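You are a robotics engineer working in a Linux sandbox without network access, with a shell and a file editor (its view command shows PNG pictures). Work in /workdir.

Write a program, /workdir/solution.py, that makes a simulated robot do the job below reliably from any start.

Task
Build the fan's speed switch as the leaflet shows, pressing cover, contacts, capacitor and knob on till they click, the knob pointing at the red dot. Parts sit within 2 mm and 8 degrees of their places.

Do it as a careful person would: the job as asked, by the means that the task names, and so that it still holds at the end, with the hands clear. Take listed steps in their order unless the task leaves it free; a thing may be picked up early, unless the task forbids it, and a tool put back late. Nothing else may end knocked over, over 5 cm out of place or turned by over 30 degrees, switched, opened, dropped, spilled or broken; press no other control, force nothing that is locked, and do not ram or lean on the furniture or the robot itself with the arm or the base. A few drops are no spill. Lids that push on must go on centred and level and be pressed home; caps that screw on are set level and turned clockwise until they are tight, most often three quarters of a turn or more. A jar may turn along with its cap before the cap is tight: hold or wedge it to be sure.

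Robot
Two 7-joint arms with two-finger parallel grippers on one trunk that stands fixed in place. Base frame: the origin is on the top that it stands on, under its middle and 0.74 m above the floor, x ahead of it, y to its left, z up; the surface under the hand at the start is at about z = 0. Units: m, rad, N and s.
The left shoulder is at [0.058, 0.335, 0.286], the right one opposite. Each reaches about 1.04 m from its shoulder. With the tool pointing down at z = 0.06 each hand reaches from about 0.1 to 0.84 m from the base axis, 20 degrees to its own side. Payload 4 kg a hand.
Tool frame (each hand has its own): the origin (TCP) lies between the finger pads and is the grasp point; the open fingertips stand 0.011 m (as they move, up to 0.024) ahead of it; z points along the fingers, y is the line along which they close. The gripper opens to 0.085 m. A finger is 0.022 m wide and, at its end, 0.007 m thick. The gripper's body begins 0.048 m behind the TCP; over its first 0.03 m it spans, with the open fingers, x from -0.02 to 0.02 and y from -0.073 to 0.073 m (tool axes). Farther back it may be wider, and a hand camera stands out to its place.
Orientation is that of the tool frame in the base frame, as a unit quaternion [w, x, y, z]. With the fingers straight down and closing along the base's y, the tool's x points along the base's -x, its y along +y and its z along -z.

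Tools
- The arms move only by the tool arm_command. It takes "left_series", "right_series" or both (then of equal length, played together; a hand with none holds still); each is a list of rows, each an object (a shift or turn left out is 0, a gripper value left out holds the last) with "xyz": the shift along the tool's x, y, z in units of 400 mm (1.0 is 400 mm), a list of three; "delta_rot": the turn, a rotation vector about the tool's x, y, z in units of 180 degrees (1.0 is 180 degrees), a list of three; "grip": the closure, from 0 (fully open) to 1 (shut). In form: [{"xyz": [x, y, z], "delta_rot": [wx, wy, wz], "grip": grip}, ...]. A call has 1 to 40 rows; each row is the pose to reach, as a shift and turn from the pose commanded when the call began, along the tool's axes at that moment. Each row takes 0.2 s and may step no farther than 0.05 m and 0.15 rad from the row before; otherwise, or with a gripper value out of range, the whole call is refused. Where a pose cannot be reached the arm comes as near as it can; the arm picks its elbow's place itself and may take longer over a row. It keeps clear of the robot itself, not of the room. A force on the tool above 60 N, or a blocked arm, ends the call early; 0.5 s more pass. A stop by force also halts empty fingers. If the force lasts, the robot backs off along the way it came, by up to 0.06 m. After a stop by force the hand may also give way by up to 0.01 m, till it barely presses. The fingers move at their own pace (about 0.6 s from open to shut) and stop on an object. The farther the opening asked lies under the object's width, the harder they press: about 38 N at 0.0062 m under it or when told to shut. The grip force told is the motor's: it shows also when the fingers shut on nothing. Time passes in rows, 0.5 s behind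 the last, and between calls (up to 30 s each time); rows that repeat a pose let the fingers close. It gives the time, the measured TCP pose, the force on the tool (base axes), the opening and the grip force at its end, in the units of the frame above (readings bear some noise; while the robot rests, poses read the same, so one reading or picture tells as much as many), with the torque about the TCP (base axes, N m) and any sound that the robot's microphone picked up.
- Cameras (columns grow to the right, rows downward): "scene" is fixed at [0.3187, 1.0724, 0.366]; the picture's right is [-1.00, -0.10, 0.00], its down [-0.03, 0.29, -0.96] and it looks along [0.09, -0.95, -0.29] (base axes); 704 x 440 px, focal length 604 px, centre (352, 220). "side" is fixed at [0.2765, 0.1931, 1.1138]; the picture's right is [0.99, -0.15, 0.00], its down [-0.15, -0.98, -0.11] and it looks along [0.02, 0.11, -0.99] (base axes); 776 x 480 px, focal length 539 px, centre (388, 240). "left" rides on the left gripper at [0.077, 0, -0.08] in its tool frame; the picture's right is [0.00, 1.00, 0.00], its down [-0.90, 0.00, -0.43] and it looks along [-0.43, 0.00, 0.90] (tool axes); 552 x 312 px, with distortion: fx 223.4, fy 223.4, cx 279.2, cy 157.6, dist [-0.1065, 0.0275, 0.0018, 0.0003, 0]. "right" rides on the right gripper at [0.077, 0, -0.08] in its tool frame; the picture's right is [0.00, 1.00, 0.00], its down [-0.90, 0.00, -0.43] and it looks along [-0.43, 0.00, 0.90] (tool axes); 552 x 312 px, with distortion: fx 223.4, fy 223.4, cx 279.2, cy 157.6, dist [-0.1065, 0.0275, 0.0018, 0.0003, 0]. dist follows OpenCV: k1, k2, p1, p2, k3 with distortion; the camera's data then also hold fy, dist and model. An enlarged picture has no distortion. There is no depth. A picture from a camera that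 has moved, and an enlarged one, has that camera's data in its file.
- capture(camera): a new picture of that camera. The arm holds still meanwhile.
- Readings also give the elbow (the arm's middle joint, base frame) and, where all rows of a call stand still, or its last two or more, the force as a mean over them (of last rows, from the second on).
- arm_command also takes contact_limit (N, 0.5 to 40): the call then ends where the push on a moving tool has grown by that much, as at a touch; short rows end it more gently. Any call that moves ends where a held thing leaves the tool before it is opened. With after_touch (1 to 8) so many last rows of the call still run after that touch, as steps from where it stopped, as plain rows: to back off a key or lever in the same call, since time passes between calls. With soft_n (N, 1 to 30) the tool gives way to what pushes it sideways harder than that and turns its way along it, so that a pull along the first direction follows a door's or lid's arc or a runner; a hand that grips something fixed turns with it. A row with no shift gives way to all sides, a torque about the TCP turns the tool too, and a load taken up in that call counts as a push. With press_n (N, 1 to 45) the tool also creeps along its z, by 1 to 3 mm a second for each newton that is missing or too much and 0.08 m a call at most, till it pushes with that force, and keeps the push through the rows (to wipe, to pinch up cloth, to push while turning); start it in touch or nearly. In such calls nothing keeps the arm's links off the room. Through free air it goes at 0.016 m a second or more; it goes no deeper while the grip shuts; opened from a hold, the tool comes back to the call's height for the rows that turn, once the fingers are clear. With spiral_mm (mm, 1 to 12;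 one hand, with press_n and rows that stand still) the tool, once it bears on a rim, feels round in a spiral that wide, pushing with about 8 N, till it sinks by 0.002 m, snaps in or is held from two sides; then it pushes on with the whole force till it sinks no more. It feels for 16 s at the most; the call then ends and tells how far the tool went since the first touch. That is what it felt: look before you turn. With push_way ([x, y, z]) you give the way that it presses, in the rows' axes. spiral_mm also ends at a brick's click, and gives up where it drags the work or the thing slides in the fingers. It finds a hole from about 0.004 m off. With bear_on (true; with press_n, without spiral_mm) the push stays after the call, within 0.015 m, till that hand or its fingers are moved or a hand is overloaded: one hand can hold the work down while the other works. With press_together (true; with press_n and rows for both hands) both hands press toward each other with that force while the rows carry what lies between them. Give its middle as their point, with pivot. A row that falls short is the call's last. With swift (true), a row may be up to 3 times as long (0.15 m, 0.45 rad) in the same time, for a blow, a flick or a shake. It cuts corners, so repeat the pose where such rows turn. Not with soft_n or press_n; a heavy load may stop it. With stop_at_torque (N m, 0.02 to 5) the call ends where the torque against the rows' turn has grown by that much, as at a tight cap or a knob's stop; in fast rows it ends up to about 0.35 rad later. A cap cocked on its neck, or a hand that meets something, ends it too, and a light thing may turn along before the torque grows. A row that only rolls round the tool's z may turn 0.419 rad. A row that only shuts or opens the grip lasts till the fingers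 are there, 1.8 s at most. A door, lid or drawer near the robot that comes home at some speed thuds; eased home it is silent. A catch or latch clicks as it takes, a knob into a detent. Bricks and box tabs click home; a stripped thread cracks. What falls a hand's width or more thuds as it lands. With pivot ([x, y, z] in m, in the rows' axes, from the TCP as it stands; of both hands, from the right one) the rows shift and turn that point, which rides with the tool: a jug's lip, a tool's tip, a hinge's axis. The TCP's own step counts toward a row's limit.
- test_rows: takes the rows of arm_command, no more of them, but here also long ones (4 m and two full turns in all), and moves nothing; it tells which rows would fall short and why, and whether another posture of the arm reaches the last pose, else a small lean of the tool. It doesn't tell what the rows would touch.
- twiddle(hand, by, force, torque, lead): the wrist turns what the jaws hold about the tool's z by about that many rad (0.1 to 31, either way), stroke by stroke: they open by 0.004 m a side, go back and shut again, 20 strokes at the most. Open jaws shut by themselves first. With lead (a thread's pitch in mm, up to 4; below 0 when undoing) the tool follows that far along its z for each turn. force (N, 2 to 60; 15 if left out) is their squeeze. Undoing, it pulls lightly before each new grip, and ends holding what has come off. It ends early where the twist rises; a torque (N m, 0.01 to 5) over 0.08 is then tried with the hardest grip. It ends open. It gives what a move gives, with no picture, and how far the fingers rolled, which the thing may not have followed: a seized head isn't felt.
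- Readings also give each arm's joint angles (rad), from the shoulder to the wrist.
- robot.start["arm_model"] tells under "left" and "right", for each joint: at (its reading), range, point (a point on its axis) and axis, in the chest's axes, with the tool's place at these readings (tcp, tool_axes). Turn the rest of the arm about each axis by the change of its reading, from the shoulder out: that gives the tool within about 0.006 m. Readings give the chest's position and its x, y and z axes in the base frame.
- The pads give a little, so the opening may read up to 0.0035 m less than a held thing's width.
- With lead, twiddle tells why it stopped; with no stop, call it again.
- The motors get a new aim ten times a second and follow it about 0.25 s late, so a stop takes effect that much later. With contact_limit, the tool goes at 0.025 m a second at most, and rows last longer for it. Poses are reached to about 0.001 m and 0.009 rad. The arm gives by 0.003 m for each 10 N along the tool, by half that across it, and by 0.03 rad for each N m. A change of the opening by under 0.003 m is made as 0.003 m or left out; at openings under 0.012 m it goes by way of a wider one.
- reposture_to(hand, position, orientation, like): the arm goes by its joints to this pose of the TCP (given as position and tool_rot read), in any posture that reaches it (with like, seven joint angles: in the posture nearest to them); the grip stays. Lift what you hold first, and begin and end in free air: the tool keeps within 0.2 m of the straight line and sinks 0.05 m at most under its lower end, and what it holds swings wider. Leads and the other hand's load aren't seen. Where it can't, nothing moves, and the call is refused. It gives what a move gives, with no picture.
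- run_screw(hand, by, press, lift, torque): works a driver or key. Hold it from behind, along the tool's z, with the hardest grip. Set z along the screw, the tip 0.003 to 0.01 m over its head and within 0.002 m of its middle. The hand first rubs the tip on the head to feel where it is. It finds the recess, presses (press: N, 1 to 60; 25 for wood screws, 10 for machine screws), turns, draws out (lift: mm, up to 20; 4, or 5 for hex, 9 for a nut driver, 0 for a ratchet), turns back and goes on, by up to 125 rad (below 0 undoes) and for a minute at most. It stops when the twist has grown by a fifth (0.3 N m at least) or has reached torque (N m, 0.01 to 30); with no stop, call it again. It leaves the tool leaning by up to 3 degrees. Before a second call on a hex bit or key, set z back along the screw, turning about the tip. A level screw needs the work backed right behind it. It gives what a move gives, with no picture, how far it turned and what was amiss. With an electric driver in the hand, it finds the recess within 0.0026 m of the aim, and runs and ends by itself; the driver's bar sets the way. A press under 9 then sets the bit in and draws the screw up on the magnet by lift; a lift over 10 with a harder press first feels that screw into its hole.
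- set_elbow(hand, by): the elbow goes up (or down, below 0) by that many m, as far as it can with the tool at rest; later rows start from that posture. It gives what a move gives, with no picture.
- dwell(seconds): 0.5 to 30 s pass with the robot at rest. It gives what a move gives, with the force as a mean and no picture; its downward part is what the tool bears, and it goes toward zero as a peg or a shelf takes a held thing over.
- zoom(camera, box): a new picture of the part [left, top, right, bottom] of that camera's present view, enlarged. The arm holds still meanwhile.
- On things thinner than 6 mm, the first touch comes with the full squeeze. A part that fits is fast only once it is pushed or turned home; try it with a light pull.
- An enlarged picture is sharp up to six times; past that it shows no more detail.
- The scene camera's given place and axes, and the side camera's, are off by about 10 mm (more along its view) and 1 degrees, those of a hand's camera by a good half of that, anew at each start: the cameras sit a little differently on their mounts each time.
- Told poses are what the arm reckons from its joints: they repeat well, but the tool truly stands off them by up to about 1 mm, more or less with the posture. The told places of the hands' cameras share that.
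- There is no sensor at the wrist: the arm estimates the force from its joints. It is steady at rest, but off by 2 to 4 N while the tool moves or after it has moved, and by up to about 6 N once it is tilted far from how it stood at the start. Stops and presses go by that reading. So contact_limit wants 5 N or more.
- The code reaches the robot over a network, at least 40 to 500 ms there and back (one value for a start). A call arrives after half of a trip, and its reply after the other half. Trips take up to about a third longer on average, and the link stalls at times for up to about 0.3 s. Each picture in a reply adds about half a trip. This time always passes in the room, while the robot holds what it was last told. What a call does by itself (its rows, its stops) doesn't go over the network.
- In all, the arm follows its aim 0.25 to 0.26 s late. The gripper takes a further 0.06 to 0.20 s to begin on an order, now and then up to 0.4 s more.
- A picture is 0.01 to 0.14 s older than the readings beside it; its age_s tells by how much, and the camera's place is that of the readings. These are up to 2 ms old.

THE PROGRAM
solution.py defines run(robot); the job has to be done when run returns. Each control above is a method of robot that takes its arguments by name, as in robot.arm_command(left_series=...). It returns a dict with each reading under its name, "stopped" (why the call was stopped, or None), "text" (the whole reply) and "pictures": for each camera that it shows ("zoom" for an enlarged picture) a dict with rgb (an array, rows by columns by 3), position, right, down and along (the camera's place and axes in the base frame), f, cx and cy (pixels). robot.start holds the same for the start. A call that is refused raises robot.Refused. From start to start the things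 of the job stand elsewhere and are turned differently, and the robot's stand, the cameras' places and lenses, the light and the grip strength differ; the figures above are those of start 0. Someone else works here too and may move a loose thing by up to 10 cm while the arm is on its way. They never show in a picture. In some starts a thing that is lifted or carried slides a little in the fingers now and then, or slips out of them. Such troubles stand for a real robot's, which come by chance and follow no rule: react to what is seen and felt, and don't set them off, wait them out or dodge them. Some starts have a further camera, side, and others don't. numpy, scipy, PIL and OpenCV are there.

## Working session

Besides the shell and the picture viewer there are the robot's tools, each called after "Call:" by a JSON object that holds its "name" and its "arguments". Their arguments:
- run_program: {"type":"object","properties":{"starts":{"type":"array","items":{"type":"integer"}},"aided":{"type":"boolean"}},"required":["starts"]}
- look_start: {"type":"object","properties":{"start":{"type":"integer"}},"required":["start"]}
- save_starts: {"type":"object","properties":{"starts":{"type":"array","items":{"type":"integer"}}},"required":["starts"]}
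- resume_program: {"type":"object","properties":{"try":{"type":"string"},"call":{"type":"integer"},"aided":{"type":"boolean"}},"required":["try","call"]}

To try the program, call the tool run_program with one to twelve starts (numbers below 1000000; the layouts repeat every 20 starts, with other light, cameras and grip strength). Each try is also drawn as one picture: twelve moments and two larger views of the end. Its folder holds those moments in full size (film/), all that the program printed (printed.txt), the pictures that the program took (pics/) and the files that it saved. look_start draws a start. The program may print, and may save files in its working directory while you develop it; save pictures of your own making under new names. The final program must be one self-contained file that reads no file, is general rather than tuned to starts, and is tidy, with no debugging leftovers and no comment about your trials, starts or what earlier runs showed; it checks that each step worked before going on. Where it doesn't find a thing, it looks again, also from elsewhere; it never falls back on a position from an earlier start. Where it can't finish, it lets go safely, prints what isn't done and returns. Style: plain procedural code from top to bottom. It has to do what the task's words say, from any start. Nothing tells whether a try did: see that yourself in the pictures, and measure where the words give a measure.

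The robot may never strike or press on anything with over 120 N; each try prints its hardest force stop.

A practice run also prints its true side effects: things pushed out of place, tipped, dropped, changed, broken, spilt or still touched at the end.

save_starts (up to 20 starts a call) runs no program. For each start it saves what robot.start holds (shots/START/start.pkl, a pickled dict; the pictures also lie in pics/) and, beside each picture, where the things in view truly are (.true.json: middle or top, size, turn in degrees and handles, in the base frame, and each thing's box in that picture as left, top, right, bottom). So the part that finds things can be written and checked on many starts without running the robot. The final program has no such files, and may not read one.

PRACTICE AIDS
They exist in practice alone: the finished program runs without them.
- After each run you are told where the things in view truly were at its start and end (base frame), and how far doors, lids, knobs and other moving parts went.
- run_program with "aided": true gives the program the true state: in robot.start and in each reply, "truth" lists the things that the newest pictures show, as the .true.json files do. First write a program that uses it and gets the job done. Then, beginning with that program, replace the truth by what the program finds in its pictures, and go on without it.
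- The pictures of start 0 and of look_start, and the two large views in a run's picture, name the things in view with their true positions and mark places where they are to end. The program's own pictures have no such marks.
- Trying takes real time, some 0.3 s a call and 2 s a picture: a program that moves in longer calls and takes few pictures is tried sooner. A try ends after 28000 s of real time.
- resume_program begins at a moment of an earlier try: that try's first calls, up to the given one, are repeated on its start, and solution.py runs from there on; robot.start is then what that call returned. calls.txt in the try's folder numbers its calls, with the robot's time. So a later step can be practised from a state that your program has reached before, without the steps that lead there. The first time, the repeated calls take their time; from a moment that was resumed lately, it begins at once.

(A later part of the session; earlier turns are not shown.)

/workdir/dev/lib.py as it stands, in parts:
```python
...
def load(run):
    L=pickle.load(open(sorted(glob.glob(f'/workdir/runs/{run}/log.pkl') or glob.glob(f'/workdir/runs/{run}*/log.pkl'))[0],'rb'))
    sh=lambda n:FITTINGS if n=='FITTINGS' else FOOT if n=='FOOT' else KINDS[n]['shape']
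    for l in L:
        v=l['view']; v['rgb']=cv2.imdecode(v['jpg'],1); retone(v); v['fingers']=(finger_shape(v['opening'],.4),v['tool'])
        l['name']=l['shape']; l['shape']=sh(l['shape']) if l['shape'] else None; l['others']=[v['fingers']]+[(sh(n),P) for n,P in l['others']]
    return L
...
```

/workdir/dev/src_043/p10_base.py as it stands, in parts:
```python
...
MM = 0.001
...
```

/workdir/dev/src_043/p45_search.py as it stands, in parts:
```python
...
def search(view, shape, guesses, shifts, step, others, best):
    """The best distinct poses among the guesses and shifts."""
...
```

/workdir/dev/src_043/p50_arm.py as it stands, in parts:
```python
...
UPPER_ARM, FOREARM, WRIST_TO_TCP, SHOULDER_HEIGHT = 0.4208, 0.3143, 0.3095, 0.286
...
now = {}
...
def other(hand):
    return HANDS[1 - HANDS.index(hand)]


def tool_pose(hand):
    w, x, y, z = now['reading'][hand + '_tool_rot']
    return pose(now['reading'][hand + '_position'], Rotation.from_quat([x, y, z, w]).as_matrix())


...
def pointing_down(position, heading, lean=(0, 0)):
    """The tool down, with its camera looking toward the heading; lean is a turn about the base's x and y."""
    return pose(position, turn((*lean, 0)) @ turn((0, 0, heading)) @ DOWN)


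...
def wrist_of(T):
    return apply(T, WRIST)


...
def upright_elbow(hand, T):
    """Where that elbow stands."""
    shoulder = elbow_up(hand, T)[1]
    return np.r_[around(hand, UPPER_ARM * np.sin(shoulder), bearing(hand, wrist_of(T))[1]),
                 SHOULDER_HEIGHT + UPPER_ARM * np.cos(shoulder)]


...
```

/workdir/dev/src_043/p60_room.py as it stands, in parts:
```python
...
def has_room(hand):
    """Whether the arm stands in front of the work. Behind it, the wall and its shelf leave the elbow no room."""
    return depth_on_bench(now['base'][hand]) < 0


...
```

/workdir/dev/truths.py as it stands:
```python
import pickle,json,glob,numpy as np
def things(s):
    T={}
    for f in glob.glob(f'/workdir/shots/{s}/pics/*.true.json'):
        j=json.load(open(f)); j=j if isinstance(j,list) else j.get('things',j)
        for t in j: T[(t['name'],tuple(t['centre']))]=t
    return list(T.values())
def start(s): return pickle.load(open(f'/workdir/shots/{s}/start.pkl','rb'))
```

```bash
cd /workdir; f=runs/044_start514/trace.txt; grep -n "60 N\|above 60\|force on the tool \(is\|was\|went\|rose\)" $f | cut -c1-250; grep -n "stopped in" $f | sed -E 's/ +/ /g; s/ el \[[^]]*\]//' | grep -v "as much as was asked" | cut -c1-300; grep -n "STAND" -A8 $f | grep "choose\|contact_limit" | sed -E 's/ +/ /g; s/ el \[.*//' | cut -c1-200
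```

```text
711:    send r stand_up 2 gap 0.0000  to [209.7 187.2  52.6] err [ 2.7 -0.6  6.4] F [-1.7, 1.6, 0.7] op 0.0 el [ 0.156 -0.031  0.566] 0.02 q7 2.143 ['stops so far: 1, the hardest at 60 N', 'stopped in row 1 (right hand): the force on the tool passed 
712:    send r stand_up 2 gap 0.0200  to [212.4 186.6  59. ] err [ 0.3 -0.7 -0.1] F [-1.3, 0.0, 1.0] op 0.02 el [ 0.156 -0.032  0.566] 0.02 q7 2.143 ['stops so far: 1, the hardest at 60 N'] t 2076.5
714:    send r lift_clear 6   to [212.4 186.6 100. ] err [ 0.2 -0.1  0.3] F [-0.3, -0.7, 0.9] op 0.02 el [ 0.153 -0.049  0.584] 0.02 q7 2.147 ['stops so far: 1, the hardest at 60 N'] t 2078.4
715:    send r go_over 4 gap 0.0850  to [174.5 182.8 170. ] err [-0.  -0.5 -0.6] F [-2.0, -0.7, 0.8] op 0.0853 el [ 0.141 -0.094  0.625] 0.03 q7 2.251 ['stops so far: 1, the hardest at 60 N'] t 2080.2
720:    send r go_over 4 gap 0.0850  to [136.6 225.7 110. ] err [-0.3 -0.4 -0.6] F [-0.6, -0.8, 0.7] op 0.0853 el [ 0.129 -0.042  0.584] 0.03 q7 2.155 ['stops so far: 1, the hardest at 60 N'] t 2085.8
724:    send r go_over 12 gap 0.0850  to [265.4 211.4 109.9] err [-0.  -0.1 -0.1] F [-1.1, 0.7, 1.8] op 0.0853 el [ 0.143 -0.034  0.573] 0.03 q7 1.227 ['stops so far: 1, the hardest at 60 N'] t 2090.1
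725:    send r go_over 11 gap 0.0850  to [196.6 315.7 110. ] err [-0.  -0.1 -0.4] F [0.4, -0.1, 0.2] op 0.0853 el [0.083 0.034 0.496] 0.05 q7 -0.098 ['stops so far: 1, the hardest at 60 N'] t 2093.0
726:    send r go_over 8 gap 0.0850  to [210.6 293.3 110. ] err [-0.2  0.3 -0.4] F [1.1, -0.1, -0.5] op 0.0853 el [0.063 0.029 0.506] 0.08 q7 -0.82 ['stops so far: 1, the hardest at 60 N'] t 2095.9
728:    send r go_over 7 gap 0.0850  to [166.6 285.7 110. ] err [-0.2 -0.4  0. ] F [0.6, -0.7, 0.3] op 0.0853 el [0.05  0.014 0.528] 0.07 q7 -1.651 ['stops so far: 1, the hardest at 60 N'] t 2099.5
730:    send r go_over 5 gap 0.0850  to [243.1 174.8 110. ] err [-0.4 -0.5  0.4] F [-2.5, 0.5, 2.7] op 0.0853 el [ 0.084 -0.038  0.588] 0.08 q7 -1.414 ['stops so far: 1, the hardest at 60 N'] t 2120.1
732:    send r go_over 10 gap 0.0850  to [227.3 190.8 110.4] err [ 0.8 -0.4 -0.5] F [-0.7, -1.0, 3.1] op 0.0853 el [ 0.14  -0.055  0.594] 0.01 q7 -0.59 ['stops so far: 1, the hardest at 60 N'] t 2124.6
733:    send r go_over 9 gap 0.0850  to [213.1 204.8 110. ] err [-0.7  0.4  0.5] F [-0.7, -0.6, 2.7] op 0.0853 el [ 0.168 -0.058  0.588] 0.03 q7 0.206 ['stops so far: 1, the hardest at 60 N'] t 2127.1
734:    send r go_over 10 gap 0.0850  to [212.6 159.8 110.1] err [0.1 0.2 0.1] F [1.5, 1.2, 1.4] op 0.0853 el [ 0.217 -0.098  0.599] 0.08 q7 1.14 ['stops so far: 1, the hardest at 60 N'] t 2130.4
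736:    send r go_over 9 gap 0.0850  to [183.1 174.8 110. ] err [-0.2 -0.3 -0.5] F [-2.5, 1.0, 0.5] op 0.0853 el [ 0.225 -0.087  0.587] 0.10 q7 1.969 ['stops so far: 1, the hardest at 60 N'] t 2134.1
741:    send r stand_up 5 gap 0.0200  to [205.8 172.5 100. ] err [-0.4  0.2  0.2] F [-0.1, -2.0, 0.2] op 0.0204 el [ 0.06  -0.071  0.618] 0.01 q7 1.522 ['stops so far: 1, the hardest at 60 N'] t 2157.4
742:    send r stand_up 13  {'contact_limit': 8} to [205.8 172.5  50.5] err [1.  0.2 1.2] F [-0.1, 0.3, 3.6] op 0.0208 el [ 0.046 -0.039  0.589] 0.02 q7 1.443 ['stops so far: 1, the hardest at 60 N'] t 2160.7
743:    send r stand_up 2 gap 0.0000  to [205.8 172.5  50.5] err [ 0.9 -0.4  1.3] F [0.8, 0.9, 5.1] op 0.0128 el [ 0.045 -0.039  0.589] 0.02 q7 1.438 ['stops so far: 1, the hardest at 60 N'] t 2162.0
744:    send r put_back 11   to [249.1 213.4 104.2] err [ 0.8  0.1 -0.2] F [-0.1, -0.4, 0.8] op 0.0128 el [ 0.148 -0.09   0.62 ] 0.01 q7 1.449 ['stops so far: 1, the hardest at 60 N'] t 2164.9
745:    send r put_back 10   to [200.2 414.  104.2] err [ 1.3  0.  -0.2] F [-1.4, -1.0, 0.1] op 0.0128 el [ 0.282 -0.037  0.491] 0.09 q7 1.272 ['stops so far: 1, the hardest at 60 N'] t 2167.6
747:    send r put_back 19  {'contact_limit': 8} to [200.2 414.   27.3] err [0.8 0.6 1.8] F [-0.4, -1.2, 4.2] op 0.0128 el [ 0.265 -0.005  0.458] 0.06 q7 1.607 ['stops so far: 1, the hardest at 60 N'] t 2173.8
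748:    send r let_go 2 gap 0.0208  to [200.2 414.   27.3] err [-1.4 -0.4  1.4] F [-1.1, -3.0, 5.8] op 0.0216 el [ 0.266 -0.006  0.458] 0.06 q7 1.614 ['stops so far: 1, the hardest at 60 N'] t 2175.1
749:    send r lift_clear 9   to [200.2 414.  100. ] err [-0.1  0.   0.3] F [-2.8, -3.2, -1.0] op 0.0216 el [ 0.242 -0.02   0.504] 0.04 q7 1.504 ['stops so far: 1, the hardest at 60 N'] t 2177.6
751:    send r park 6   to [237.2 261.4 117.7] err [0.1 0.  0. ] F [-2.0, -2.2, 0.3] op 0.0216 el [ 0.246 -0.104  0.588] 0.04 q7 1.513 ['stops so far: 1, the hardest at 60 N'] t 2179.7
753:    send r park 6   to [243.9  91.6 138.7] err [-0.1 -0.7 -0.2] F [-1.1, -1.3, 2.7] op 0.0216 el [ 0.199 -0.194  0.659] 0.02 q7 1.473 ['stops so far: 1, the hardest at 60 N'] t 2182.6
754:    send r park 6   to [267.1 -80.  159.2] err [-0.   0.1  0.6] F [-0.3, 0.9, 0.8] op 0.0216 el [ 0.142 -0.271  0.694] 0.00 q7 1.33 ['stops so far: 1, the hardest at 60 N'] t 2184.5
755:    send r park 6   to [ 293.6 -250.9  179.6] err [-0.2  0.3 -0.2] F [-2.6, -0.2, 0.4] op 0.0216 el [ 0.094 -0.319  0.705] 0.01 q7 1.117 ['stops so far: 1, the hardest at 60 N'] t 2186.3
756:    send r park 6   to [ 313.6 -422.6  200. ] err [-0.   0.4  0. ] F [0.9, -1.4, 2.1] op 0.0216 el [ 0.087 -0.331  0.706] 0.01 q7 0.986 ['stops so far: 1, the hardest at 60 N'] t 2188.2
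758:    send l go_over 9 gap 0.0850  to [230.2 414.  170. ] err [ 0.2 -0.5  0.9] F [-1.1, -0.4, 1.4] op 0.0853 el [0.032 0.321 0.706] 0.00 q7 0.965 ['stops so far: 1, the hardest at 60 N'] t 2193.5
762:    send l park 9   to [ 92.5 598.  200. ] err [-0.1 -0.4  0.9] F [-0.9, 0.8, 2.9] op 0.0853 el [0.068 0.354 0.706] 0.00 q7 1.004 ['stops so far: 1, the hardest at 60 N'] t 2201.0
764:    send r pick_up 10 gap 0.0240  to [ 271.4 -124.9  164.7] err [0.3 1.5 0.2] F [0.4, 0.0, 1.6] op 0.0244 el [ 0.144 -0.313  0.698] 0.04 q7 0.791 ['stops so far: 1, the hardest at 60 N'] t 2204.1
765:    send r pick_up 10 gap 0.0240  to [229.2 176.5 129. ] err [ 1.4 -0.6 -0.4] F [1.3, -0.5, -0.3] op 0.0244 el [ 0.24  -0.127  0.607] 0.09 q7 0.557 ['stops so far: 1, the hardest at 60 N'] t 2206.8
767:    send r pick_up 9 gap 0.0240  to [194.9 421.9 100. ] err [-0.9 -0.1  1. ] F [1.7, 0.1, 0.4] op 0.0244 el [0.156 0.057 0.42 ] 0.00 q7 0.796 ['stops so far: 1, the hardest at 60 N'] t 2211.2
769:    send r pick_up 17  {'contact_limit': 10} to [194.8 422.   33. ] err [ 0.4 -0.3 -1.4] F [-0.6, -1.4, 1.0] op 0.0244 el [0.157 0.062 0.404] 0.00 q7 0.752 ['stops so far: 1, the hardest at 60 N'] t 2215.7
771:    send r pick_up 2 gap 0.0000  to [194.8 422.   33. ] err [ 0.5  0.1 -0.8] F [-0.6, -1.3, 1.1] op 0.0124 el [0.157 0.062 0.404] 0.00 q7 0.752 ['stops so far: 1, the hardest at 60 N'] t 2217.5
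772:    send r hover 10   to [249.4 315.  102.3] err [ 0.6 -0.9 -0.2] F [-0.9, 0.1, 1.2] op 0.0124 el [ 0.17  -0.013  0.54 ] 0.01 q7 0.696 ['stops so far: 1, the hardest at 60 N'] t 2220.2
773:    send r hover 9   to [144.7  83.5 102.3] err [-0.1 -0.1 -1.1] F [-0.5, -0.4, 0.7] op 0.0124 el [ 0.096 -0.151  0.665] 0.01 q7 0.536 ['stops so far: 1, the hardest at 60 N'] t 2222.7
775:    send r hover 7  {'contact_limit': 10} to [144.4  83.9  82.2] err [ 0.5  0.2 -0.9] F [0.8, -1.1, -0.3] op 0.0124 el [ 0.104 -0.135  0.656] 0.00 q7 0.555 ['stops so far: 1, the hardest at 60 N'] t 2225.1
779:    send r set_in 16  {'contact_limit': 10} to [144.6  83.8  50.5] err [0.7 0.6 1.7] F [0.1, 0.2, 6.8] op 0.0124 el [ 0.118 -0.111  0.64 ] 0.00 q7 0.579 ['stops so far: 1, the hardest at 60 N'] t 2229.8
782:    send r let_go 2 gap 0.0164  to [144.6  83.8  50.5] err [0.7 0.4 1.6] F [0.4, 1.0, 1.8] op 0.0164 el [ 0.118 -0.111  0.64 ] 0.00 q7 0.579 ['stops so far: 1, the hardest at 60 N'] t 2231.7
783:    send r lift_clear 6   to [144.6  83.8 100. ] err [ 0.3  0.6 -0.1] F [0.8, 0.4, 1.1] op 0.0164 el [ 0.098 -0.15   0.664] 0.01 q7 0.524 ['stops so far: 1, the hardest at 60 N'] t 2233.5
789:    send r pick_up 12 gap 0.0370  to [251.1 339.7 100. ] err [ 0.6  0.2 -0.3] F [0.4, -1.6, 0.9] op 0.0372 el [0.152 0.044 0.454] 0.01 q7 0.316 ['stops so far: 1, the hardest at 60 N'] t 2237.9
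791:    send r pick_up 16  {'contact_limit': 10} to [251.4 340.2  37.6] err [0.5 0.2 0. ] F [0.0, -0.7, -0.4] op 0.0372 el [0.153 0.053 0.432] 0.02 q7 0.314 ['stops so far: 1, the hardest at 60 N'] t 2242.2
793:    send r pick_up 2 gap 0.0000  to [251.4 340.2  37.6] err [0.7 0.3 0.2] F [0.6, -0.5, -1.0] op 0.0248 el [0.153 0.053 0.432] 0.02 q7 0.314 ['stops so far: 1, the hardest at 60 N'] t 2244.0
796:    send r go_over 6 gap 0.0850  to [172.6 167.8 170. ] err [ 0.6  0.4 -0.2] F [-1.2, 0.0, -1.9] op 0.0853 el [ 0.066 -0.086  0.629] 0.05 q7 -0.084 ['stops so far: 1, the hardest at 60 N'] t 2251.5
801:    send r pick_up 5 gap 0.0370  to [203.5 207.  100. ] err [ 0.7 -0.1 -0.5] F [1.1, -0.4, -0.5] op 0.0364 el [ 0.106 -0.035  0.582] 0.03 q7 0.309 ['stops so far: 1, the hardest at 60 N'] t 2258.5
803:    send r pick_up 12  {'contact_limit': 10} to [203.5 207.1  58.1] err [-0.5 -0.9 -0.5] F [1.3, 0.2, 2.4] op 0.0364 el [ 0.107 -0.018  0.564] 0.03 q7 0.328 ['stops so far: 1, the hardest at 60 N'] t 2262.0
805:    send r pick_up 2 gap 0.0000  to [203.5 207.1  58.1] err [-0.4 -0.7  0. ] F [1.2, 0.3, 2.6] op 0.0248 el [ 0.107 -0.018  0.564] 0.03 q7 0.326 ['stops so far: 1, the hardest at 60 N'] t 2263.8
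806:    send r hover 8   to [143.1 166.7 109. ] err [-0.3 -0.7 -0.1] F [1.4, 1.1, 1.9] op 0.0248 el [ 0.073 -0.068  0.615] 0.03 q7 0.332 ['stops so far: 1, the hardest at 60 N'] t 2266.1
808:    send r hover 8  {'contact_limit': 10} to [142.8 166.9  88.2] err [-0.6  0.3 -0.2] F [-0.8, 0.6, 2.4] op 0.0248 el [ 0.075 -0.057  0.606] 0.03 q7 0.333 ['stops so far: 1, the hardest at 60 N'] t 2268.8
812:    send r set_in 11  {'contact_limit': 10} to [142.8 167.5  70.3] err [-0.3  0.2 12.3] F [0.8, 0.3, 1.3] op 0.0248 el [ 0.076 -0.054  0.603] 0.03 q7 0.333 ['stops so far: 1, the hardest at 60 N', "stopped in row 8 (right hand): the force on the 
814:    send r set_in 5  {'press_n': 12, 'spiral_mm': 2.5} to [142.8 167.5  82.6] err [ -0.5  -2.  -11.4] F [0.1, -1.1, 2.1] op 0.0248 el [ 0.078 -0.053  0.602] 0.03 q7 0.33 ['the right tool went since the first touch: [-0.0003, -0.0021, 0.0001]', 's
816:    send r let_go 2 gap 0.0308  to [142.3 165.5  71.2] err [ 0.1 -0.1 -0.1] F [0.1, -1.2, 1.1] op 0.0308 el [ 0.078 -0.053  0.602] 0.03 q7 0.33 ['stops so far: 1, the hardest at 60 N'] t 2282.6
817:    send r lift_clear 4   to [142.3 165.5 100. ] err [-0.1 -0.1 -0.2] F [-0.3, -1.8, -0.4] op 0.0308 el [ 0.077 -0.068  0.615] 0.03 q7 0.316 ['stops so far: 1, the hardest at 60 N'] t 2284.1
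821:    send r go_over 13 gap 0.0850  to [142.5 152.  100. ] err [-0.2  0.1 -0.3] F [1.2, 2.2, -0.4] op 0.0853 el [ 0.025 -0.063  0.61 ] 0.08 q7 -0.691 ['stops so far: 1, the hardest at 60 N'] t 2288.7
823:    send r go_over 12 gap 0.0850  to [142.8 137.2 100. ] err [-0.2 -0.7  0. ] F [0.5, 1.2, 2.5] op 0.0853 el [-0.02  -0.056  0.595] 0.13 q7 -1.901 ['stops so far: 1, the hardest at 60 N'] t 2293.0
831:    send r pick_up 11 gap 0.0370  to [242.4 276.9 100.2] err [ 0.6 -0.2 -0.4] F [0.9, 2.6, 1.4] op 0.0369 el [ 0.158 -0.023  0.556] 0.00 q7 -0.977 ['stops so far: 1, the hardest at 60 N'] t 2298.8
832:    send r pick_up 11 gap 0.0370  to [253.5 422.7 100. ] err [-1.2 -0.   1.1] F [-2.3, 0.0, 0.3] op 0.0369 el [0.188 0.047 0.423] 0.02 q7 0.211 ['stops so far: 1, the hardest at 60 N'] t 2301.8
834:    send r pick_up 16  {'contact_limit': 10} to [253.4 422.7  38.7] err [-0.8  0.2 -0.3] F [-0.2, -0.9, 1.4] op 0.0369 el [0.191 0.054 0.398] 0.02 q7 0.199 ['stops so far: 1, the hardest at 60 N'] t 2306.0
836:    send r pick_up 2 gap 0.0000  to [253.4 422.7  38.7] err [-0.8  0.4  0. ] F [0.7, -1.4, 0.7] op 0.0248 el [0.191 0.054 0.399] 0.02 q7 0.197 ['stops so far: 1, the hardest at 60 N'] t 2307.7
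837:    send r set_in 5   to [253.4 422.7 109.8] err [-0.8 -0.  -0.2] F [0.6, 0.4, 0.4] op 0.0248 el [0.185 0.049 0.418] 0.02 q7 0.206 ['stops so far: 1, the hardest at 60 N'] t 2309.4
840:    send r go_over 6 gap 0.0850  to [143.3 164.6 170. ] err [ 0.1 -0.1 -0.4] F [0.8, -1.1, 2.0] op 0.0853 el [ 0.121 -0.107  0.637] 0.02 q7 -0.387 ['stops so far: 1, the hardest at 60 N'] t 2316.6
845:    send r pick_up 5 gap 0.0370  to [187.5 192.7 100. ] err [1.1 0.9 0. ] F [0.5, 0.6, 3.5] op 0.0369 el [ 0.168 -0.062  0.591] 0.04 q7 0.04 ['stops so far: 1, the hardest at 60 N'] t 2322.4
847:    send r pick_up 12  {'contact_limit': 10} to [187.8 193.2  58.2] err [0.5 0.1 0.3] F [1.5, 0.1, 0.6] op 0.0369 el [ 0.173 -0.044  0.573] 0.04 q7 0.028 ['stops so far: 1, the hardest at 60 N'] t 2325.8
849:    send r pick_up 2 gap 0.0000  to [187.8 193.2  58.2] err [0.5 0.3 0.7] F [1.6, 0.2, 0.8] op 0.0248 el [ 0.173 -0.044  0.573] 0.04 q7 0.028 ['stops so far: 1, the hardest at 60 N'] t 2327.7
850:    send r hover 8   to [143.4 140.9 109.6] err [-0.6  0.5  0.5] F [-0.2, -2.1, 2.4] op 0.0248 el [ 0.148 -0.096  0.624] 0.05 q7 0.028 ['stops so far: 1, the hardest at 60 N'] t 2330.0
852:    send r hover 8  {'contact_limit': 10} to [142.7 140.8  89.1] err [ 0.4  0.  -0.1] F [-0.4, -0.3, 0.6] op 0.0248 el [ 0.15  -0.085  0.616] 0.05 q7 0.017 ['stops so far: 1, the hardest at 60 N'] t 2332.6
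856:    send r set_in 11  {'contact_limit': 10} to [143.2 140.3  70.2] err [0.1 0.2 1.7] F [-0.6, -0.3, 3.9] op 0.0248 el [ 0.152 -0.076  0.608] 0.05 q7 0.01 ['stops so far: 1, the hardest at 60 N'] t 2336.3
859:    send r let_go 2 gap 0.0308  to [143.2 140.3  70.2] err [-0.1 -0.1  0.3] F [-0.1, -0.2, 1.1] op 0.0308 el [ 0.152 -0.075  0.608] 0.05 q7 0.009 ['stops so far: 1, the hardest at 60 N'] t 2337.5
860:    send r lift_clear 4   to [143.2 140.3 100. ] err [0.1 0.1 0.3] F [-0.4, -0.9, 1.2] op 0.0308 el [ 0.15  -0.092  0.621] 0.05 q7 0.023 ['stops so far: 1, the hardest at 60 N'] t 2339.0
865:    send r park 10   to [ 241.7 -144.2  152.3] err [-0.4 -0.6 -0.5] F [-2.6, -0.1, 2.2] op 0.0308 el [ 0.109 -0.297  0.702] 0.01 q7 0.173 ['stops so far: 1, the hardest at 60 N'] t 2342.1
866:    send r park 10   to [ 313.6 -422.6  200. ] err [ 0.5 -0.4 -0.4] F [1.0, -0.2, 0.5] op 0.0308 el [ 0.084 -0.335  0.706] 0.00 q7 0.239 ['stops so far: 1, the hardest at 60 N'] t 2344.8
867:    send l go_over 9 gap 0.0850  to [244.  513.6 183.3] err [ 0.1 -1.1  0.6] F [-1.2, 0.1, 1.4] op 0.0853 el [0.078 0.35  0.706] 0.00 q7 1.333 ['stops so far: 1, the hardest at 60 N'] t 2347.7
868:    send l go_over 9 gap 0.0850  to [255.  338.6 170. ] err [-0.2 -0.4  0.2] F [-2.8, 0.0, 0.9] op 0.0853 el [0.037 0.329 0.706] 0.00 q7 1.63 ['stops so far: 1, the hardest at 60 N'] t 2350.1
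872:    send l park 12   to [ 92.5 598.  200. ] err [-0.4 -0.5  0.5] F [-2.1, 0.3, 2.3] op 0.0853 el [0.068 0.354 0.706] 0.01 q7 1.641 ['stops so far: 1, the hardest at 60 N'] t 2355.3
875:    send r pick_up 12 gap 0.0370  to [282.4 -69.3 150.8] err [-0.3  0.7  0.3] F [1.9, -1.2, 2.8] op 0.0369 el [ 0.153 -0.244  0.687] 0.02 q7 0.18 ['stops so far: 1, the hardest at 60 N'] t 2360.5
< truncated lines 76-84 >
...0.1 -0.2  0.4] F [-0.8, 0.0, 2.0] op 0.0853 el [0.272 0.147 0.6  ] 0.15 q7 1.833 ['stops so far: 1, the hardest at 60 N'] t 2395.9
899:    send l go_over 12 gap 0.0850  to [208.3 -14.8 170.3] err [0.2 0.1 0.9] F [-2.0, -1.5, 2.1] op 0.0853 el [0.102 0.201 0.684] 0.01 q7 1.189 ['stops so far: 1, the hardest at 60 N'] t 2405.6
900:    send l go_over 11 gap 0.0850  to [219.8  88.1 170. ] err [-0.4  0.  -0.2] F [-1.0, -0.7, 3.0] op 0.0853 el [0.081 0.264 0.701] 0.02 q7 0.157 ['stops so far: 1, the hardest at 60 N'] t 2408.5
904:    send l go_over 6 gap 0.0850  to [149.4  82.2 110. ] err [-0.2  0.5 -0.1] F [-0.5, 0.0, 2.7] op 0.0853 el [0.078 0.222 0.692] 0.02 q7 0.469 ['stops so far: 1, the hardest at 60 N'] t 2413.4
905:    send l go_over 12 gap 0.0850  to [167.2  93.3 110. ] err [ 0.4 -0.4 -0.4] F [-1.0, -0.4, 1.7] op 0.0853 el [0.055 0.209 0.689] 0.05 q7 -0.597 ['stops so far: 1, the hardest at 60 N'] t 2417.1
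906:    send l go_over 11 gap 0.0850  to [179.4 112.2 110. ] err [ 0.2 -0.3  0.4] F [-1.6, -0.9, 0.9] op 0.0853 el [0.025 0.191 0.682] 0.10 q7 -1.522 ['stops so far: 1, the hardest at 60 N'] t 2420.0
908:    send l go_over 14 gap 0.0850  to [166.5  93.7 110. ] err [-0.2  0.4  0.6] F [-0.4, -0.6, 2.9] op 0.0853 el [0.081 0.224 0.693] 0.02 q7 -0.358 ['stops so far: 1, the hardest at 60 N'] t 2425.4
909:    send l go_over 13 gap 0.0850  to [209.  117.3 110. ] err [ 0.6 -0.4  0. ] F [-2.0, -0.2, 1.5] op 0.0853 el [0.126 0.248 0.693] 0.01 q7 1.148 ['stops so far: 1, the hardest at 60 N'] t 2428.7
910:    send l go_over 13 gap 0.0850  to [119.4 112.2 110. ] err [-0.5 -0.1 -0.4] F [-1.3, -0.5, 0.0] op 0.0853 el [0.119 0.262 0.697] 0.04 q7 2.093 ['stops so far: 1, the hardest at 60 N'] t 2431.9
914:    send l stand_up 10 gap 0.0280  to [197.4 152.8 105.7] err [-0.3  0.1 -1.1] F [-1.8, -0.9, 3.4] op 0.0281 el [0.138 0.211 0.682] 0.01 q7 1.292 ['stops so far: 1, the hardest at 60 N'] t 2450.4
915:    send l stand_up 9 gap 0.0280  to [157.3  93.5 100. ] err [ 0.1 -0.3  0. ] F [-1.6, -2.0, 2.9] op 0.0281 el [0.094 0.075 0.619] 0.03 q7 0.258 ['stops so far: 1, the hardest at 60 N'] t 2452.9
916:    send l stand_up 11  {'contact_limit': 8} to [157.3  93.5  61.3] err [0.4 0.1 3.4] F [-1.5, -2.9, 2.3] op 0.0281 el [0.101 0.051 0.598] 0.03 q7 0.253 ['stops so far: 1, the hardest at 60 N', "stopped in row 11 (left hand): the force on the too
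918:    send l lift_clear 5   to [157.3  93.5 100. ] err [0.  0.4 0.1] F [-2.8, -2.8, 1.8] op 0.0281 el [0.097 0.077 0.62 ] 0.03 q7 0.25 ['stops so far: 1, the hardest at 60 N'] t 2457.6
919:    send l go_over 6 gap 0.0850  to [156.2  88.5 170. ] err [ 0.5 -0.2  0.4] F [-1.1, 0.6, 1.8] op 0.0853 el [0.075 0.292 0.705] 0.00 q7 0.391 ['stops so far: 1, the hardest at 60 N'] t 2459.8
923:    send l go_over 12 gap 0.0850  to [296.6 222.6 170.1] err [-0.  -0.4  0. ] F [-2.1, -1.5, 1.7] op 0.0853 el [0.092 0.299 0.704] 0.01 q7 -0.161 ['stops so far: 1, the hardest at 60 N'] t 2465.5
924:    send l go_over 11 gap 0.0850  to [255.  398.6 170. ] err [ 0.2 -0.6  0.4] F [-1.1, -0.1, 1.8] op 0.0853 el [0.041 0.353 0.706] 0.03 q7 -0.831 ['stops so far: 1, the hardest at 60 N'] t 2468.4
928:    send l go_over 11 gap 0.0850  to [300.7 232.  170.1] err [-0.6 -0.8  0.3] F [-0.8, -0.1, 0.2] op 0.0853 el [0.092 0.3   0.704] 0.02 q7 -0.089 ['stops so far: 1, the hardest at 60 N'] t 2474.1
929:    send l go_over 11 gap 0.0850  to [219.5  85.2 170. ] err [-0.6 -0.3 -0.7] F [-1.7, -0.9, 2.5] op 0.0853 el [0.089 0.265 0.701] 0.01 q7 0.538 ['stops so far: 1, the hardest at 60 N'] t 2477.0
930:    send l go_over 10 gap 0.0850  to [ 194.5 -134.9  170. ] err [-0.3  0.  -0.3] F [-1.9, -0.9, 3.0] op 0.0853 el [0.13  0.124 0.646] 0.01 q7 1.293 ['stops so far: 1, the hardest at 60 N'] t 2479.7
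934:    send l go_over 12 gap 0.0850  to [224.7   3.4 170. ] err [-0.5  0.3 -0.3] F [-1.4, -0.8, 2.8] op 0.0853 el [0.093 0.202 0.685] 0.03 q7 0.278 ['stops so far: 1, the hardest at 60 N'] t 2487.2
935:    send l go_over 11 gap 0.0850  to [249.8 118.1 170. ] err [-0.4 -0.3  0. ] F [-1.0, -0.6, 1.1] op 0.0853 el [0.077 0.26  0.7  ] 0.03 q7 -0.67 ['stops so far: 1, the hardest at 60 N'] t 2490.1
939:    send l go_over 10 gap 0.0850  to [275.  252.7 170. ] err [-0.5 -0.   0.1] F [-3.3, -1.2, 2.5] op 0.0853 el [0.069 0.327 0.707] 0.00 q7 -1.44 ['stops so far: 1, the hardest at 60 N'] t 2496.1
940:    send l go_over 9 gap 0.0850  to [233.1 367.7 170. ] err [-0.9 -0.1 -0.1] F [-0.9, 0.0, 1.5] op 0.0853 el [0.007 0.409 0.696] 0.09 q7 -2.269 ['stops so far: 1, the hardest at 60 N'] t 2498.5
945:    send l go_over 12 gap 0.0850  to [260.7 164.1 170. ] err [ 1.2 -0.4 -0.3] F [-1.2, 0.3, 1.1] op 0.0853 el [0.087 0.296 0.704] 0.01 q7 -1.365 ['stops so far: 1, the hardest at 60 N'] t 2506.2
946:    send l go_over 11 gap 0.0850  to [ 236.5 -101.5  170. ] err [-0.2 -0.1 -0.3] F [-2.0, 0.2, 2.3] op 0.0853 el [0.139 0.141 0.653] 0.00 q7 -0.665 ['stops so far: 1, the hardest at 60 N'] t 2509.0
950:    send l go_over 14 gap 0.0850  to [403.6 290.2 169.9] err [-0.  -0.7 -0.3] F [-2.1, 0.0, 2.0] op 0.0853 el [0.169 0.268 0.687] 0.05 q7 -0.976 ['stops so far: 1, the hardest at 60 N'] t 2518.6
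951:    send l go_over 13 gap 0.0850  to [215.2 537.3 170. ] err [-0.3 -0.2 -0.8] F [-0.8, -1.7, 2.1] op 0.0853 el [0.13  0.333 0.701] 0.05 q7 -1.433 ['stops so far: 1, the hardest at 60 N'] t 2521.9
955:    send l go_over 11 gap 0.0850  to [356.2 331.5 169.9] err [0.  1.  0.4] F [-2.5, -0.8, 1.3] op 0.0853 el [0.135 0.292 0.698] 0.04 q7 -1.173 ['stops so far: 1, the hardest at 60 N'] t 2528.0
956:    send l go_over 11 gap 0.0850  to [326.9  21.7 169.9] err [-0.6  0.4  0.1] F [-2.5, -0.1, 1.7] op 0.0853 el [0.148 0.194 0.674] 0.02 q7 -0.962 ['stops so far: 1, the hardest at 60 N'] t 2530.9
957:    send l go_over 11 gap 0.0850  to [ 224.4 -301.2  170. ] err [-1.   1.   0.4] F [-0.9, -0.1, 1.4] op 0.0853 el [0.149 0.002 0.533] 0.00 q7 -0.803 ['stops so far: 1, the hardest at 60 N'] t 2533.8
961:    send l park 12   to [326.8  61.9 178.4] err [-0.   0.6 -0.4] F [-0.9, -0.9, 1.1] op 0.0853 el [0.144 0.227 0.685] 0.01 q7 -0.728 ['stops so far: 1, the hardest at 60 N'] t 2541.8
962:    send l park 12   to [350.5 398.8 187.8] err [-0.1  0.2 -0.2] F [-0.5, -1.0, 2.8] op 0.0853 el [0.126 0.314 0.701] 0.03 q7 -0.648 ['stops so far: 1, the hardest at 60 N'] t 2544.9
963:    send l park 11   to [ 92.5 598.  200. ] err [-0.1  0.2  0.2] F [-1.4, -1.1, 1.5] op 0.0853 el [0.093 0.352 0.705] 0.03 q7 -0.663 ['stops so far: 1, the hardest at 60 N'] t 2547.8
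965:    send r go_over 13 gap 0.0850  to [308.4 -93.9 183.8] err [ 0.3  1.3 -0.1] F [0.6, 0.3, 0.7] op 0.0853 el [ 0.145 -0.271  0.694] 0.02 q7 0.574 ['stops so far: 1, the hardest at 60 N'] t 2555.5
966:    send r go_over 13 gap 0.0850  to [ 10.1 129.  170. ] err [-0.1 -0.4 -0.3] F [-0.3, -1.3, 0.2] op 0.0853 el [ 0.113 -0.117  0.645] 0.08 q7 0.702 ['stops so far: 1, the hardest at 60 N'] t 2558.8
974:    send r go_over 10 gap 0.0850  to [120.6 101.2 169.9] err [-0.   0.2  0.1] F [-1.7, 0.3, 2.8] op 0.0853 el [ 0.092 -0.151  0.665] 0.01 q7 0.105 ['stops so far: 1, the hardest at 60 N'] t 2567.0
975:    send r go_over 9 gap 0.0850  to [173.5 288.6 170. ] err [ 0.3 -0.1 -0.9] F [0.2, -1.0, 0.7] op 0.0853 el [ 0.093 -0.005  0.551] 0.03 q7 -0.737 ['stops so far: 1, the hardest at 60 N'] t 2569.5
979:    send r go_over 10 gap 0.0850  to [150.6 112.2 169.8] err [-0.2 -0.4 -0.3] F [-1.0, 0.8, 2.9] op 0.0853 el [ 0.107 -0.142  0.66 ] 0.01 q7 0.297 ['stops so far: 1, the hardest at 60 N'] t 2576.8
980:    send r go_over 10 gap 0.0850  to [180.8 -99.9 169.9] err [-1.3 -0.5 -0.2] F [-0.2, 1.3, 2.4] op 0.0853 el [ 0.087 -0.299  0.705] 0.01 q7 0.88 ['stops so far: 1, the hardest at 60 N'] t 2579.5
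983:    send r park 13   to [ 313.6 -422.6  200. ] err [-2.5 -0.8 -0.2] F [1.4, -0.7, 2.1] op 0.0853 el [ 0.083 -0.332  0.706] 0.01 q7 0.946 ['stops so far: 1, the hardest at 60 N'] t 2583.0
985:    send l go_over 9 gap 0.0850  to [ 64.3 590.2 184.9] err [-0.2 -1.  -0.2] F [-1.5, 0.6, 1.3] op 0.0853 el [0.061 0.357 0.706] 0.00 q7 -1.648 ['stops so far: 1, the hardest at 60 N'] t 2588.4
986:    send l go_over 9 gap 0.0850  to [ 35.6 548.2 170. ] err [-0.1  0.2  0.4] F [0.0, -0.2, 2.2] op 0.0853 el [0.054 0.332 0.707] 0.01 q7 -2.517 ['stops so far: 1, the hardest at 60 N'] t 2590.8
993:    send l go_over 13 gap 0.0850  to [310.4 400.8 170.1] err [-0.5  0.1 -0.5] F [-1.7, 0.2, 1.1] op 0.0853 el [0.093 0.361 0.704] 0.02 q7 -2.464 ['stops so far: 1, the hardest at 60 N'] t 2597.3
994:    send l go_over 13 gap 0.0850  to [241.5 106.6 170.1] err [-0.6 -0.4  0.2] F [-2.1, -0.4, 1.6] op 0.0853 el [0.161 0.322 0.694] 0.07 q7 -2.585 ['stops so far: 1, the hardest at 60 N'] t 2600.8
996:    send l go_over 13 gap 0.0850  to [  14.7 -200.3  170. ] err [-1.   0.6  0.3] F [-2.1, -1.7, 0.4] op 0.0853 el [0.136 0.063 0.602] 0.10 q7 -2.536 ['stops so far: 1, the hardest at 60 N'] t 2605.7
1001:    send l go_over 12 gap 0.0850  to [179.4 -62.5 170.1] err [0.2 0.  0.1] F [-1.0, -2.2, 1.3] op 0.0853 el [0.21  0.197 0.656] 0.10 q7 -0.831 ['stops so far: 1, the hardest at 60 N'] t 2614.5
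1003:    send l go_over 11 gap 0.0850  to [339.6  80.8 170. ] err [-1.2  1.2  0.6] F [-2.8, -1.8, 2.2] op 0.0853 el [0.21  0.292 0.677] 0.07 q7 1.063 ['stops so far: 1, the hardest at 60 N'] t 2619.1
1008:    send l go_over 12 gap 0.0850  to [362.2 214.5 170.3] err [ 0.3  0.1 -0.3] F [-0.6, -0.2, 1.9] op 0.0853 el [0.152 0.302 0.696] 0.01 q7 0.328 ['stops so far: 1, the hardest at 60 N'] t 2627.6
1009:    send l go_over 11 gap 0.0850  to [382.9 330.4 170. ] err [0.4 0.6 0.3] F [-0.5, -1.2, 2.2] op 0.0853 el [0.156 0.313 0.695] 0.02 q7 -0.426 ['stops so far: 1, the hardest at 60 N'] t 2630.5
1013:    send l go_over 12 gap 0.0850  to [356.5 110.5 170.1] err [-0.5 -0.3 -0.6] F [-1.9, -0.6, 1.4] op 0.0853 el [0.174 0.263 0.685] 0.01 q7 0.157 ['stops so far: 1, the hardest at 60 N'] t 2638.3
1014:    send l go_over 11 gap 0.0850  to [ 326.3 -138.8  170. ] err [ 0.6 -0.4  0.1] F [-1.1, -0.7, 1.9] op 0.0853 el [0.246 0.135 0.609] 0.07 q7 0.81 ['stops so far: 1, the hardest at 60 N'] t 2641.3
1019:    send l go_over 12 gap 0.0850  to [363.1 216.2 170.2] err [ 0.5 -0.4 -1.5] F [-1.2, -1.2, 2.2] op 0.0853 el [0.147 0.29  0.696] 0.01 q7 0.539 ['stops so far: 1, the hardest at 60 N'] t 2651.8
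1020:    send l go_over 12 gap 0.0850  to [395. 530. 170.] err [-0.1  0.4  1.1] F [-1.2, -2.0, 1.3] op 0.0853 el [0.224 0.349 0.673] 0.07 q7 0.283 ['stops so far: 1, the hardest at 60 N'] t 2654.8
1024:    send l park 10   to [ 92.5 598.  200. ] err [-0.3 -0.2  0.1] F [-0.3, -0.9, 2.2] op 0.0853 el [0.084 0.352 0.705] 0.02 q7 0.112 ['stops so far: 1, the hardest at 60 N'] t 2660.3
1026:    send r go_over 10 gap 0.0850  to [ 317.6 -364.5  183.5] err [0.4 0.7 0.3] F [1.3, -1.1, 2.2] op 0.0853 el [ 0.087 -0.339  0.706] 0.01 q7 1.784 ['stops so far: 1, the hardest at 60 N'] t 2667.0
1027:    send r go_over 9 gap 0.0850  to [ 284.2 -308.4  170. ] err [-0.1 -0.5  0.3] F [2.9, 2.4, 0.8] op 0.0853 el [ 0.068 -0.336  0.707] 0.01 q7 2.553 ['stops so far: 1, the hardest at 60 N'] t 2669.4
1033:    send r withdraw 3   to [ 284.1 -308.7  200. ] err [-0.  -0.2  0.8] F [-0.5, 0.9, 2.2] op 0.0853 el [ 0.04  -0.335  0.706] 0.00 q7 2.566 ['stops so far: 1, the hardest at 60 N'] t 2674.5
594: send r stand_up 2 gap 0.0000 to [214.5 178.8 52.9] err [-0.4 2.4 6.9] F [0.5, -1.1, 2.5] op 0.0 0.07 q7 -1.138 ['stopped in row 2 (right hand): the held thing left the tool; the commanded pose is now the measured one'] t 1685.2
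711: send r stand_up 2 gap 0.0000 to [209.7 187.2 52.6] err [ 2.7 -0.6 6.4] F [-1.7, 1.6, 0.7] op 0.0 0.02 q7 2.143 ['stops so far: 1, the hardest at 60 N', 'stopped in row 1 (right hand): the force on the tool passed its limit at 60 N (the readings are from after the stop); the commanded pose is no
814: send r set_in 5 {'press_n': 12, 'spiral_mm': 2.5} to [142.8 167.5 82.6] err [ -0.5 -2. -11.4] F [0.1, -1.1, 2.1] op 0.0248 0.03 q7 0.33 ['the right tool went since the first touch: [-0.0003, -0.0021, 0.0001]', 'stops so far: 1, the hardest at 60 N', 'stopped in row 5 (right hand): it sank and b
186- unreachable right choose [([214, 184, 52], -158, [-0.2, -0.08]), ([190, 341, 33], -90, [0.0, 0.0])] row 26, 27 (row 26: the arm would meet the robot's body; short by 0.009 m and 0.052 rad; no cle
187- unreachable right choose [([220, 186, 51], -160, [-0.3, 0.2]), ([175, 376, 25], -150, [0.45, -0.78])] row 22, 23, 24, 25, 26, 27 (row 22: the arm would meet the other arm; short by 0.004 m and 0.
188- unreachable right choose [([222, 181, 52], -157, [-0.07, 0.3]), ([175, 376, 25], -150, [0.45, -0.78])] row 24, 25, 26, 27, 28 (row 24: the arm would meet the other arm; short by 0.007 m and 0.035
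189- unreachable right choose [([223, 187, 50], -161, [-0.35, 0.35]), ([176, 333, 28], -150, [0.37, -0.65])] row 24, 25, 26, 27, 28 (row 24: the arm would meet the other arm; short by 0.008 m and 0.07
190- unreachable right choose [([214, 184, 52], 22, [-0.2, -0.08]), ([190, 341, 33], -90, [-0.0, 0.0])] row 23, 24 (row 23: the arm would meet the robot's body; short by 0.004 m and 0.035 rad; no clea
191- unreachable right choose [([220, 186, 51], -160, [-0.3, 0.2]), ([171, 341, 25], 180, [-0.0, -0.9])] row 20, 21, 22, 23, 24, 25, 26, 27 (row 20: the arm would meet the other arm; short by 0.004 m 
192- unreachable right choose [([222, 181, 52], -157, [-0.07, 0.3]), ([171, 341, 25], 180, [-0.0, -0.9])] row 22, 23, 24, 25, 26, 27, 28 (row 22: the arm would meet the other arm; short by 0.006 m and
193- choose stand_up right cost 34.9 gap 20 lean [-0.4 0.49] rolls [-0.8 0.91] 19.9s
339- choose stand_up right cost 31.5 gap 20 lean [-0.2 0.4] rolls [-0.65 0.94] 21.6s
453- choose stand_up right cost 34.9 gap 20 lean [-0.39 0.33] rolls [-0.83 0.94] 19.9s
588- unreachable right choose [([215, 179, 53], -155, [-0.06, -0.03]), ([190, 341, 34], -90, [-0.0, 0.0])] row 26, 27 (row 26: the arm would meet the robot's body; short by 0.004 m and 0.017 rad; no c
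589- choose stand_up right cost 38.5 gap 20 lean [-0.06 -0.03] rolls [-0.86 0.2 ] 21.6s
593- send r stand_up 13 {'contact_limit': 8} to [214.5 178.8 52.9] err [-0. 0.4 1.9] F [-0.5, 0.4, 3.3] op 0.0204
702- unreachable right choose [([210, 187, 53], 23, [-0.08, -0.03]), ([190, 341, 33], -90, [0.0, -0.0])] row 28 (row 28: the arm would meet the robot's body; short by 0.065 m and 0.017 rad; no clear p
703- choose stand_up right cost 39.2 gap 20 lean [-0.08 -0.03] rolls [2.22 0.2 ] 18.9s
740- choose stand_up right cost 20.1 gap 20 lean [ 0.13 -0.43] rolls [2.01 0.94] 12.8s
742- send r stand_up 13 {'contact_limit': 8} to [205.8 172.5 50.5] err [1. 0.2 1.2] F [-0.1, 0.3, 3.6] op 0.0208
747- send r put_back 19 {'contact_limit': 8} to [200.2 414. 27.3] err [0.8 0.6 1.8] F [-0.4, -1.2, 4.2] op 0.0128
913- choose stand_up left cost 36.5 gap 28 lean [0.6 0.03] rolls [-0.21 -2.37] 11.2s
916- send l stand_up 11 {'contact_limit': 8} to [157.3 93.5 61.3] err [0.4 0.1 3.4] F [-1.5, -2.9, 2.3] op 0.0281
```

```bash
cd /workdir; cat > dev/t_other.py <<'E'
exec(open('/workdir/dev/lib.py').read())
import re
def chain(*p): return np.concatenate([np.linspace(a,b,12) for a,b in zip(p,p[1:])])
def room(hand,T,elbow=None):
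    o=other(hand); P=tool_pose(o)
    A=chain((*now['base'][o],SHOULDER_HEIGHT),now['reading'][o+'_elbow'],wrist_of(P),P[:3,3])
    B=chain(upright_elbow(hand,T) if elbow is None else elbow,wrist_of(T),T[:3,3])
    return np.linalg.norm(A[:,None]-B,axis=2).min()
now.update(pickle.load(open('runs/044_start502/state12.pkl','rb')))
print(now['reading']['right_elbow'],now['reading']['right_position'])
for p in ((.2645,-.154,.11),(.296,-.154,.11),(.233,-.154,.11),(.272,-.019,.1),(.267,-.12,.035),(.267,-.12,.17)):
    print(p,'%.3f'%room('left',pointing_down(p,0)))
for d in sorted(glob.glob('runs/03[349]_*')):
    try: now.clear(); now.update(pickle.load(open(d+'/state9.pkl','rb')))
    except Exception: continue
    if has_room(other(now['hand'])): continue
    h=now['hand']; best=[]
    for l in open(d+'/trace.txt'):
        m=re.search(r'send (\w) (\w+) .*?to \[(.*?)\].* el \[(.*?)\]',l)
        if m and m[1]==h[0] and m[2] not in('draw_in','set_out','slide'):
            T=pointing_down(np.array(m[3].split(),float)*MM,0); best.append((round(room(h,T),3),round(room(h,T,np.array(m[4].split(),float)),3),m[2]))
    print(d[5:],np.round(now['reading'][other(h)+'_elbow'],2),np.round(now['reading'][other(h)+'_position'],2),min(best),min(b[1] for b in best))
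E
python dev/t_other.py
```

```text
[0.113, -0.082, 0.6219] [0.3263, -0.2838, 0.1996]
(0.2645, -0.154, 0.11) 0.132
(0.296, -0.154, 0.11) 0.133
(0.233, -0.154, 0.11) 0.125
(0.272, -0.019, 0.1) 0.203
(0.267, -0.12, 0.035) 0.160
(0.267, -0.12, 0.17) 0.115
033_start445 [ 0.11 -0.09  0.63] [ 0.33 -0.28  0.2 ] (np.float64(0.189), np.float64(0.202), 'pick_up') 0.187
033_start446 [ 0.11 -0.09  0.63] [ 0.33 -0.28  0.2 ] (np.float64(0.2), np.float64(0.212), 'pick_up') 0.212
033_start462 [ 0.11 -0.08  0.62] [ 0.33 -0.28  0.2 ] (np.float64(0.183), np.float64(0.194), 'pick_up') 0.186
033_start467 [ 0.11 -0.08  0.62] [ 0.33 -0.28  0.2 ] (np.float64(0.19), np.float64(0.206), 'pick_up') 0.206
033_start478 [0.11 0.08 0.62] [0.33 0.28 0.2 ] (np.float64(0.154), np.float64(0.177), 'pick_up') 0.169
034_start460 [ 0.11 -0.08  0.62] [ 0.33 -0.28  0.2 ] (np.float64(0.16), np.float64(0.177), 'pick_up') 0.174
034_start463 [ 0.11 -0.08  0.62] [ 0.33 -0.28  0.2 ] (np.float64(0.177), np.float64(0.193), 'pick_up') 0.193
034_start465 [ 0.12 -0.08  0.62] [ 0.33 -0.28  0.2 ] (np.float64(0.18), np.float64(0.195), 'pick_up') 0.182
034_start466 [ 0.11 -0.09  0.62] [ 0.33 -0.28  0.2 ] (np.float64(0.199), np.float64(0.208), 'pick_up') 0.201
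034_start468 [ 0.11 -0.09  0.63] [ 0.33 -0.28  0.2 ] (np.float64(0.188), np.float64(0.2), 'pick_up') 0.198
034_start469 [ 0.12 -0.08  0.62] [ 0.33 -0.28  0.2 ] (np.float64(0.181), np.float64(0.194), 'pick_up') 0.186
034_start470 [ 0.11 -0.08  0.62] [ 0.33 -0.28  0.2 ] (np.float64(0.196), np.float64(0.21), 'pick_up') 0.202
034_start471 [ 0.11 -0.08  0.62] [ 0.33 -0.28  0.2 ] (np.float64(0.181), np.float64(0.194), 'pick_up') 0.194
034_start472 [ 0.11 -0.09  0.63] [ 0.33 -0.28  0.2 ] (np.float64(0.192), np.float64(0.208), 'pick_up') 0.206
034_start473 [ 0.11 -0.08  0.62] [ 0.33 -0.28  0.2 ] (np.float64(0.186), np.float64(0.201), 'pick_up') 0.201
034_start475 [ 0.11 -0.09  0.62] [ 0.33 -0.28  0.2 ] (np.float64(0.184), np.float64(0.199), 'pick_up') 0.193
034_start476 [ 0.11 -0.08  0.62] [ 0.33 -0.28  0.2 ] (np.float64(0.18), np.float64(0.2), 'pick_up') 0.198
039_start480 [ 0.11 -0.09  0.62] [ 0.33 -0.28  0.2 ] (np.float64(0.156), np.float64(0.156), 'go_over') 0.156
039_start482 [ 0.11 -0.08  0.62] [ 0.33 -0.28  0.2 ] (np.float64(0.185), np.float64(0.203), 'pick_up') 0.196
039_start483 [ 0.11 -0.09  0.62] [ 0.33 -0.28  0.2 ] (np.float64(0.182), np.float64(0.212), 'pick_up') 0.205
039_start486 [ 0.11 -0.09  0.62] [ 0.33 -0.28  0.2 ] (np.float64(0.199), np.float64(0.219), 'pick_up') 0.217
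039_start487 [ 0.11 -0.08  0.62] [ 0.33 -0.28  0.2 ] (np.float64(0.19), np.float64(0.205), 'pick_up') 0.205
039_start498 [0.11 0.09 0.63] [0.33 0.28 0.2 ] (np.float64(0.166), np.float64(0.194), 'pick_up') 0.177
```

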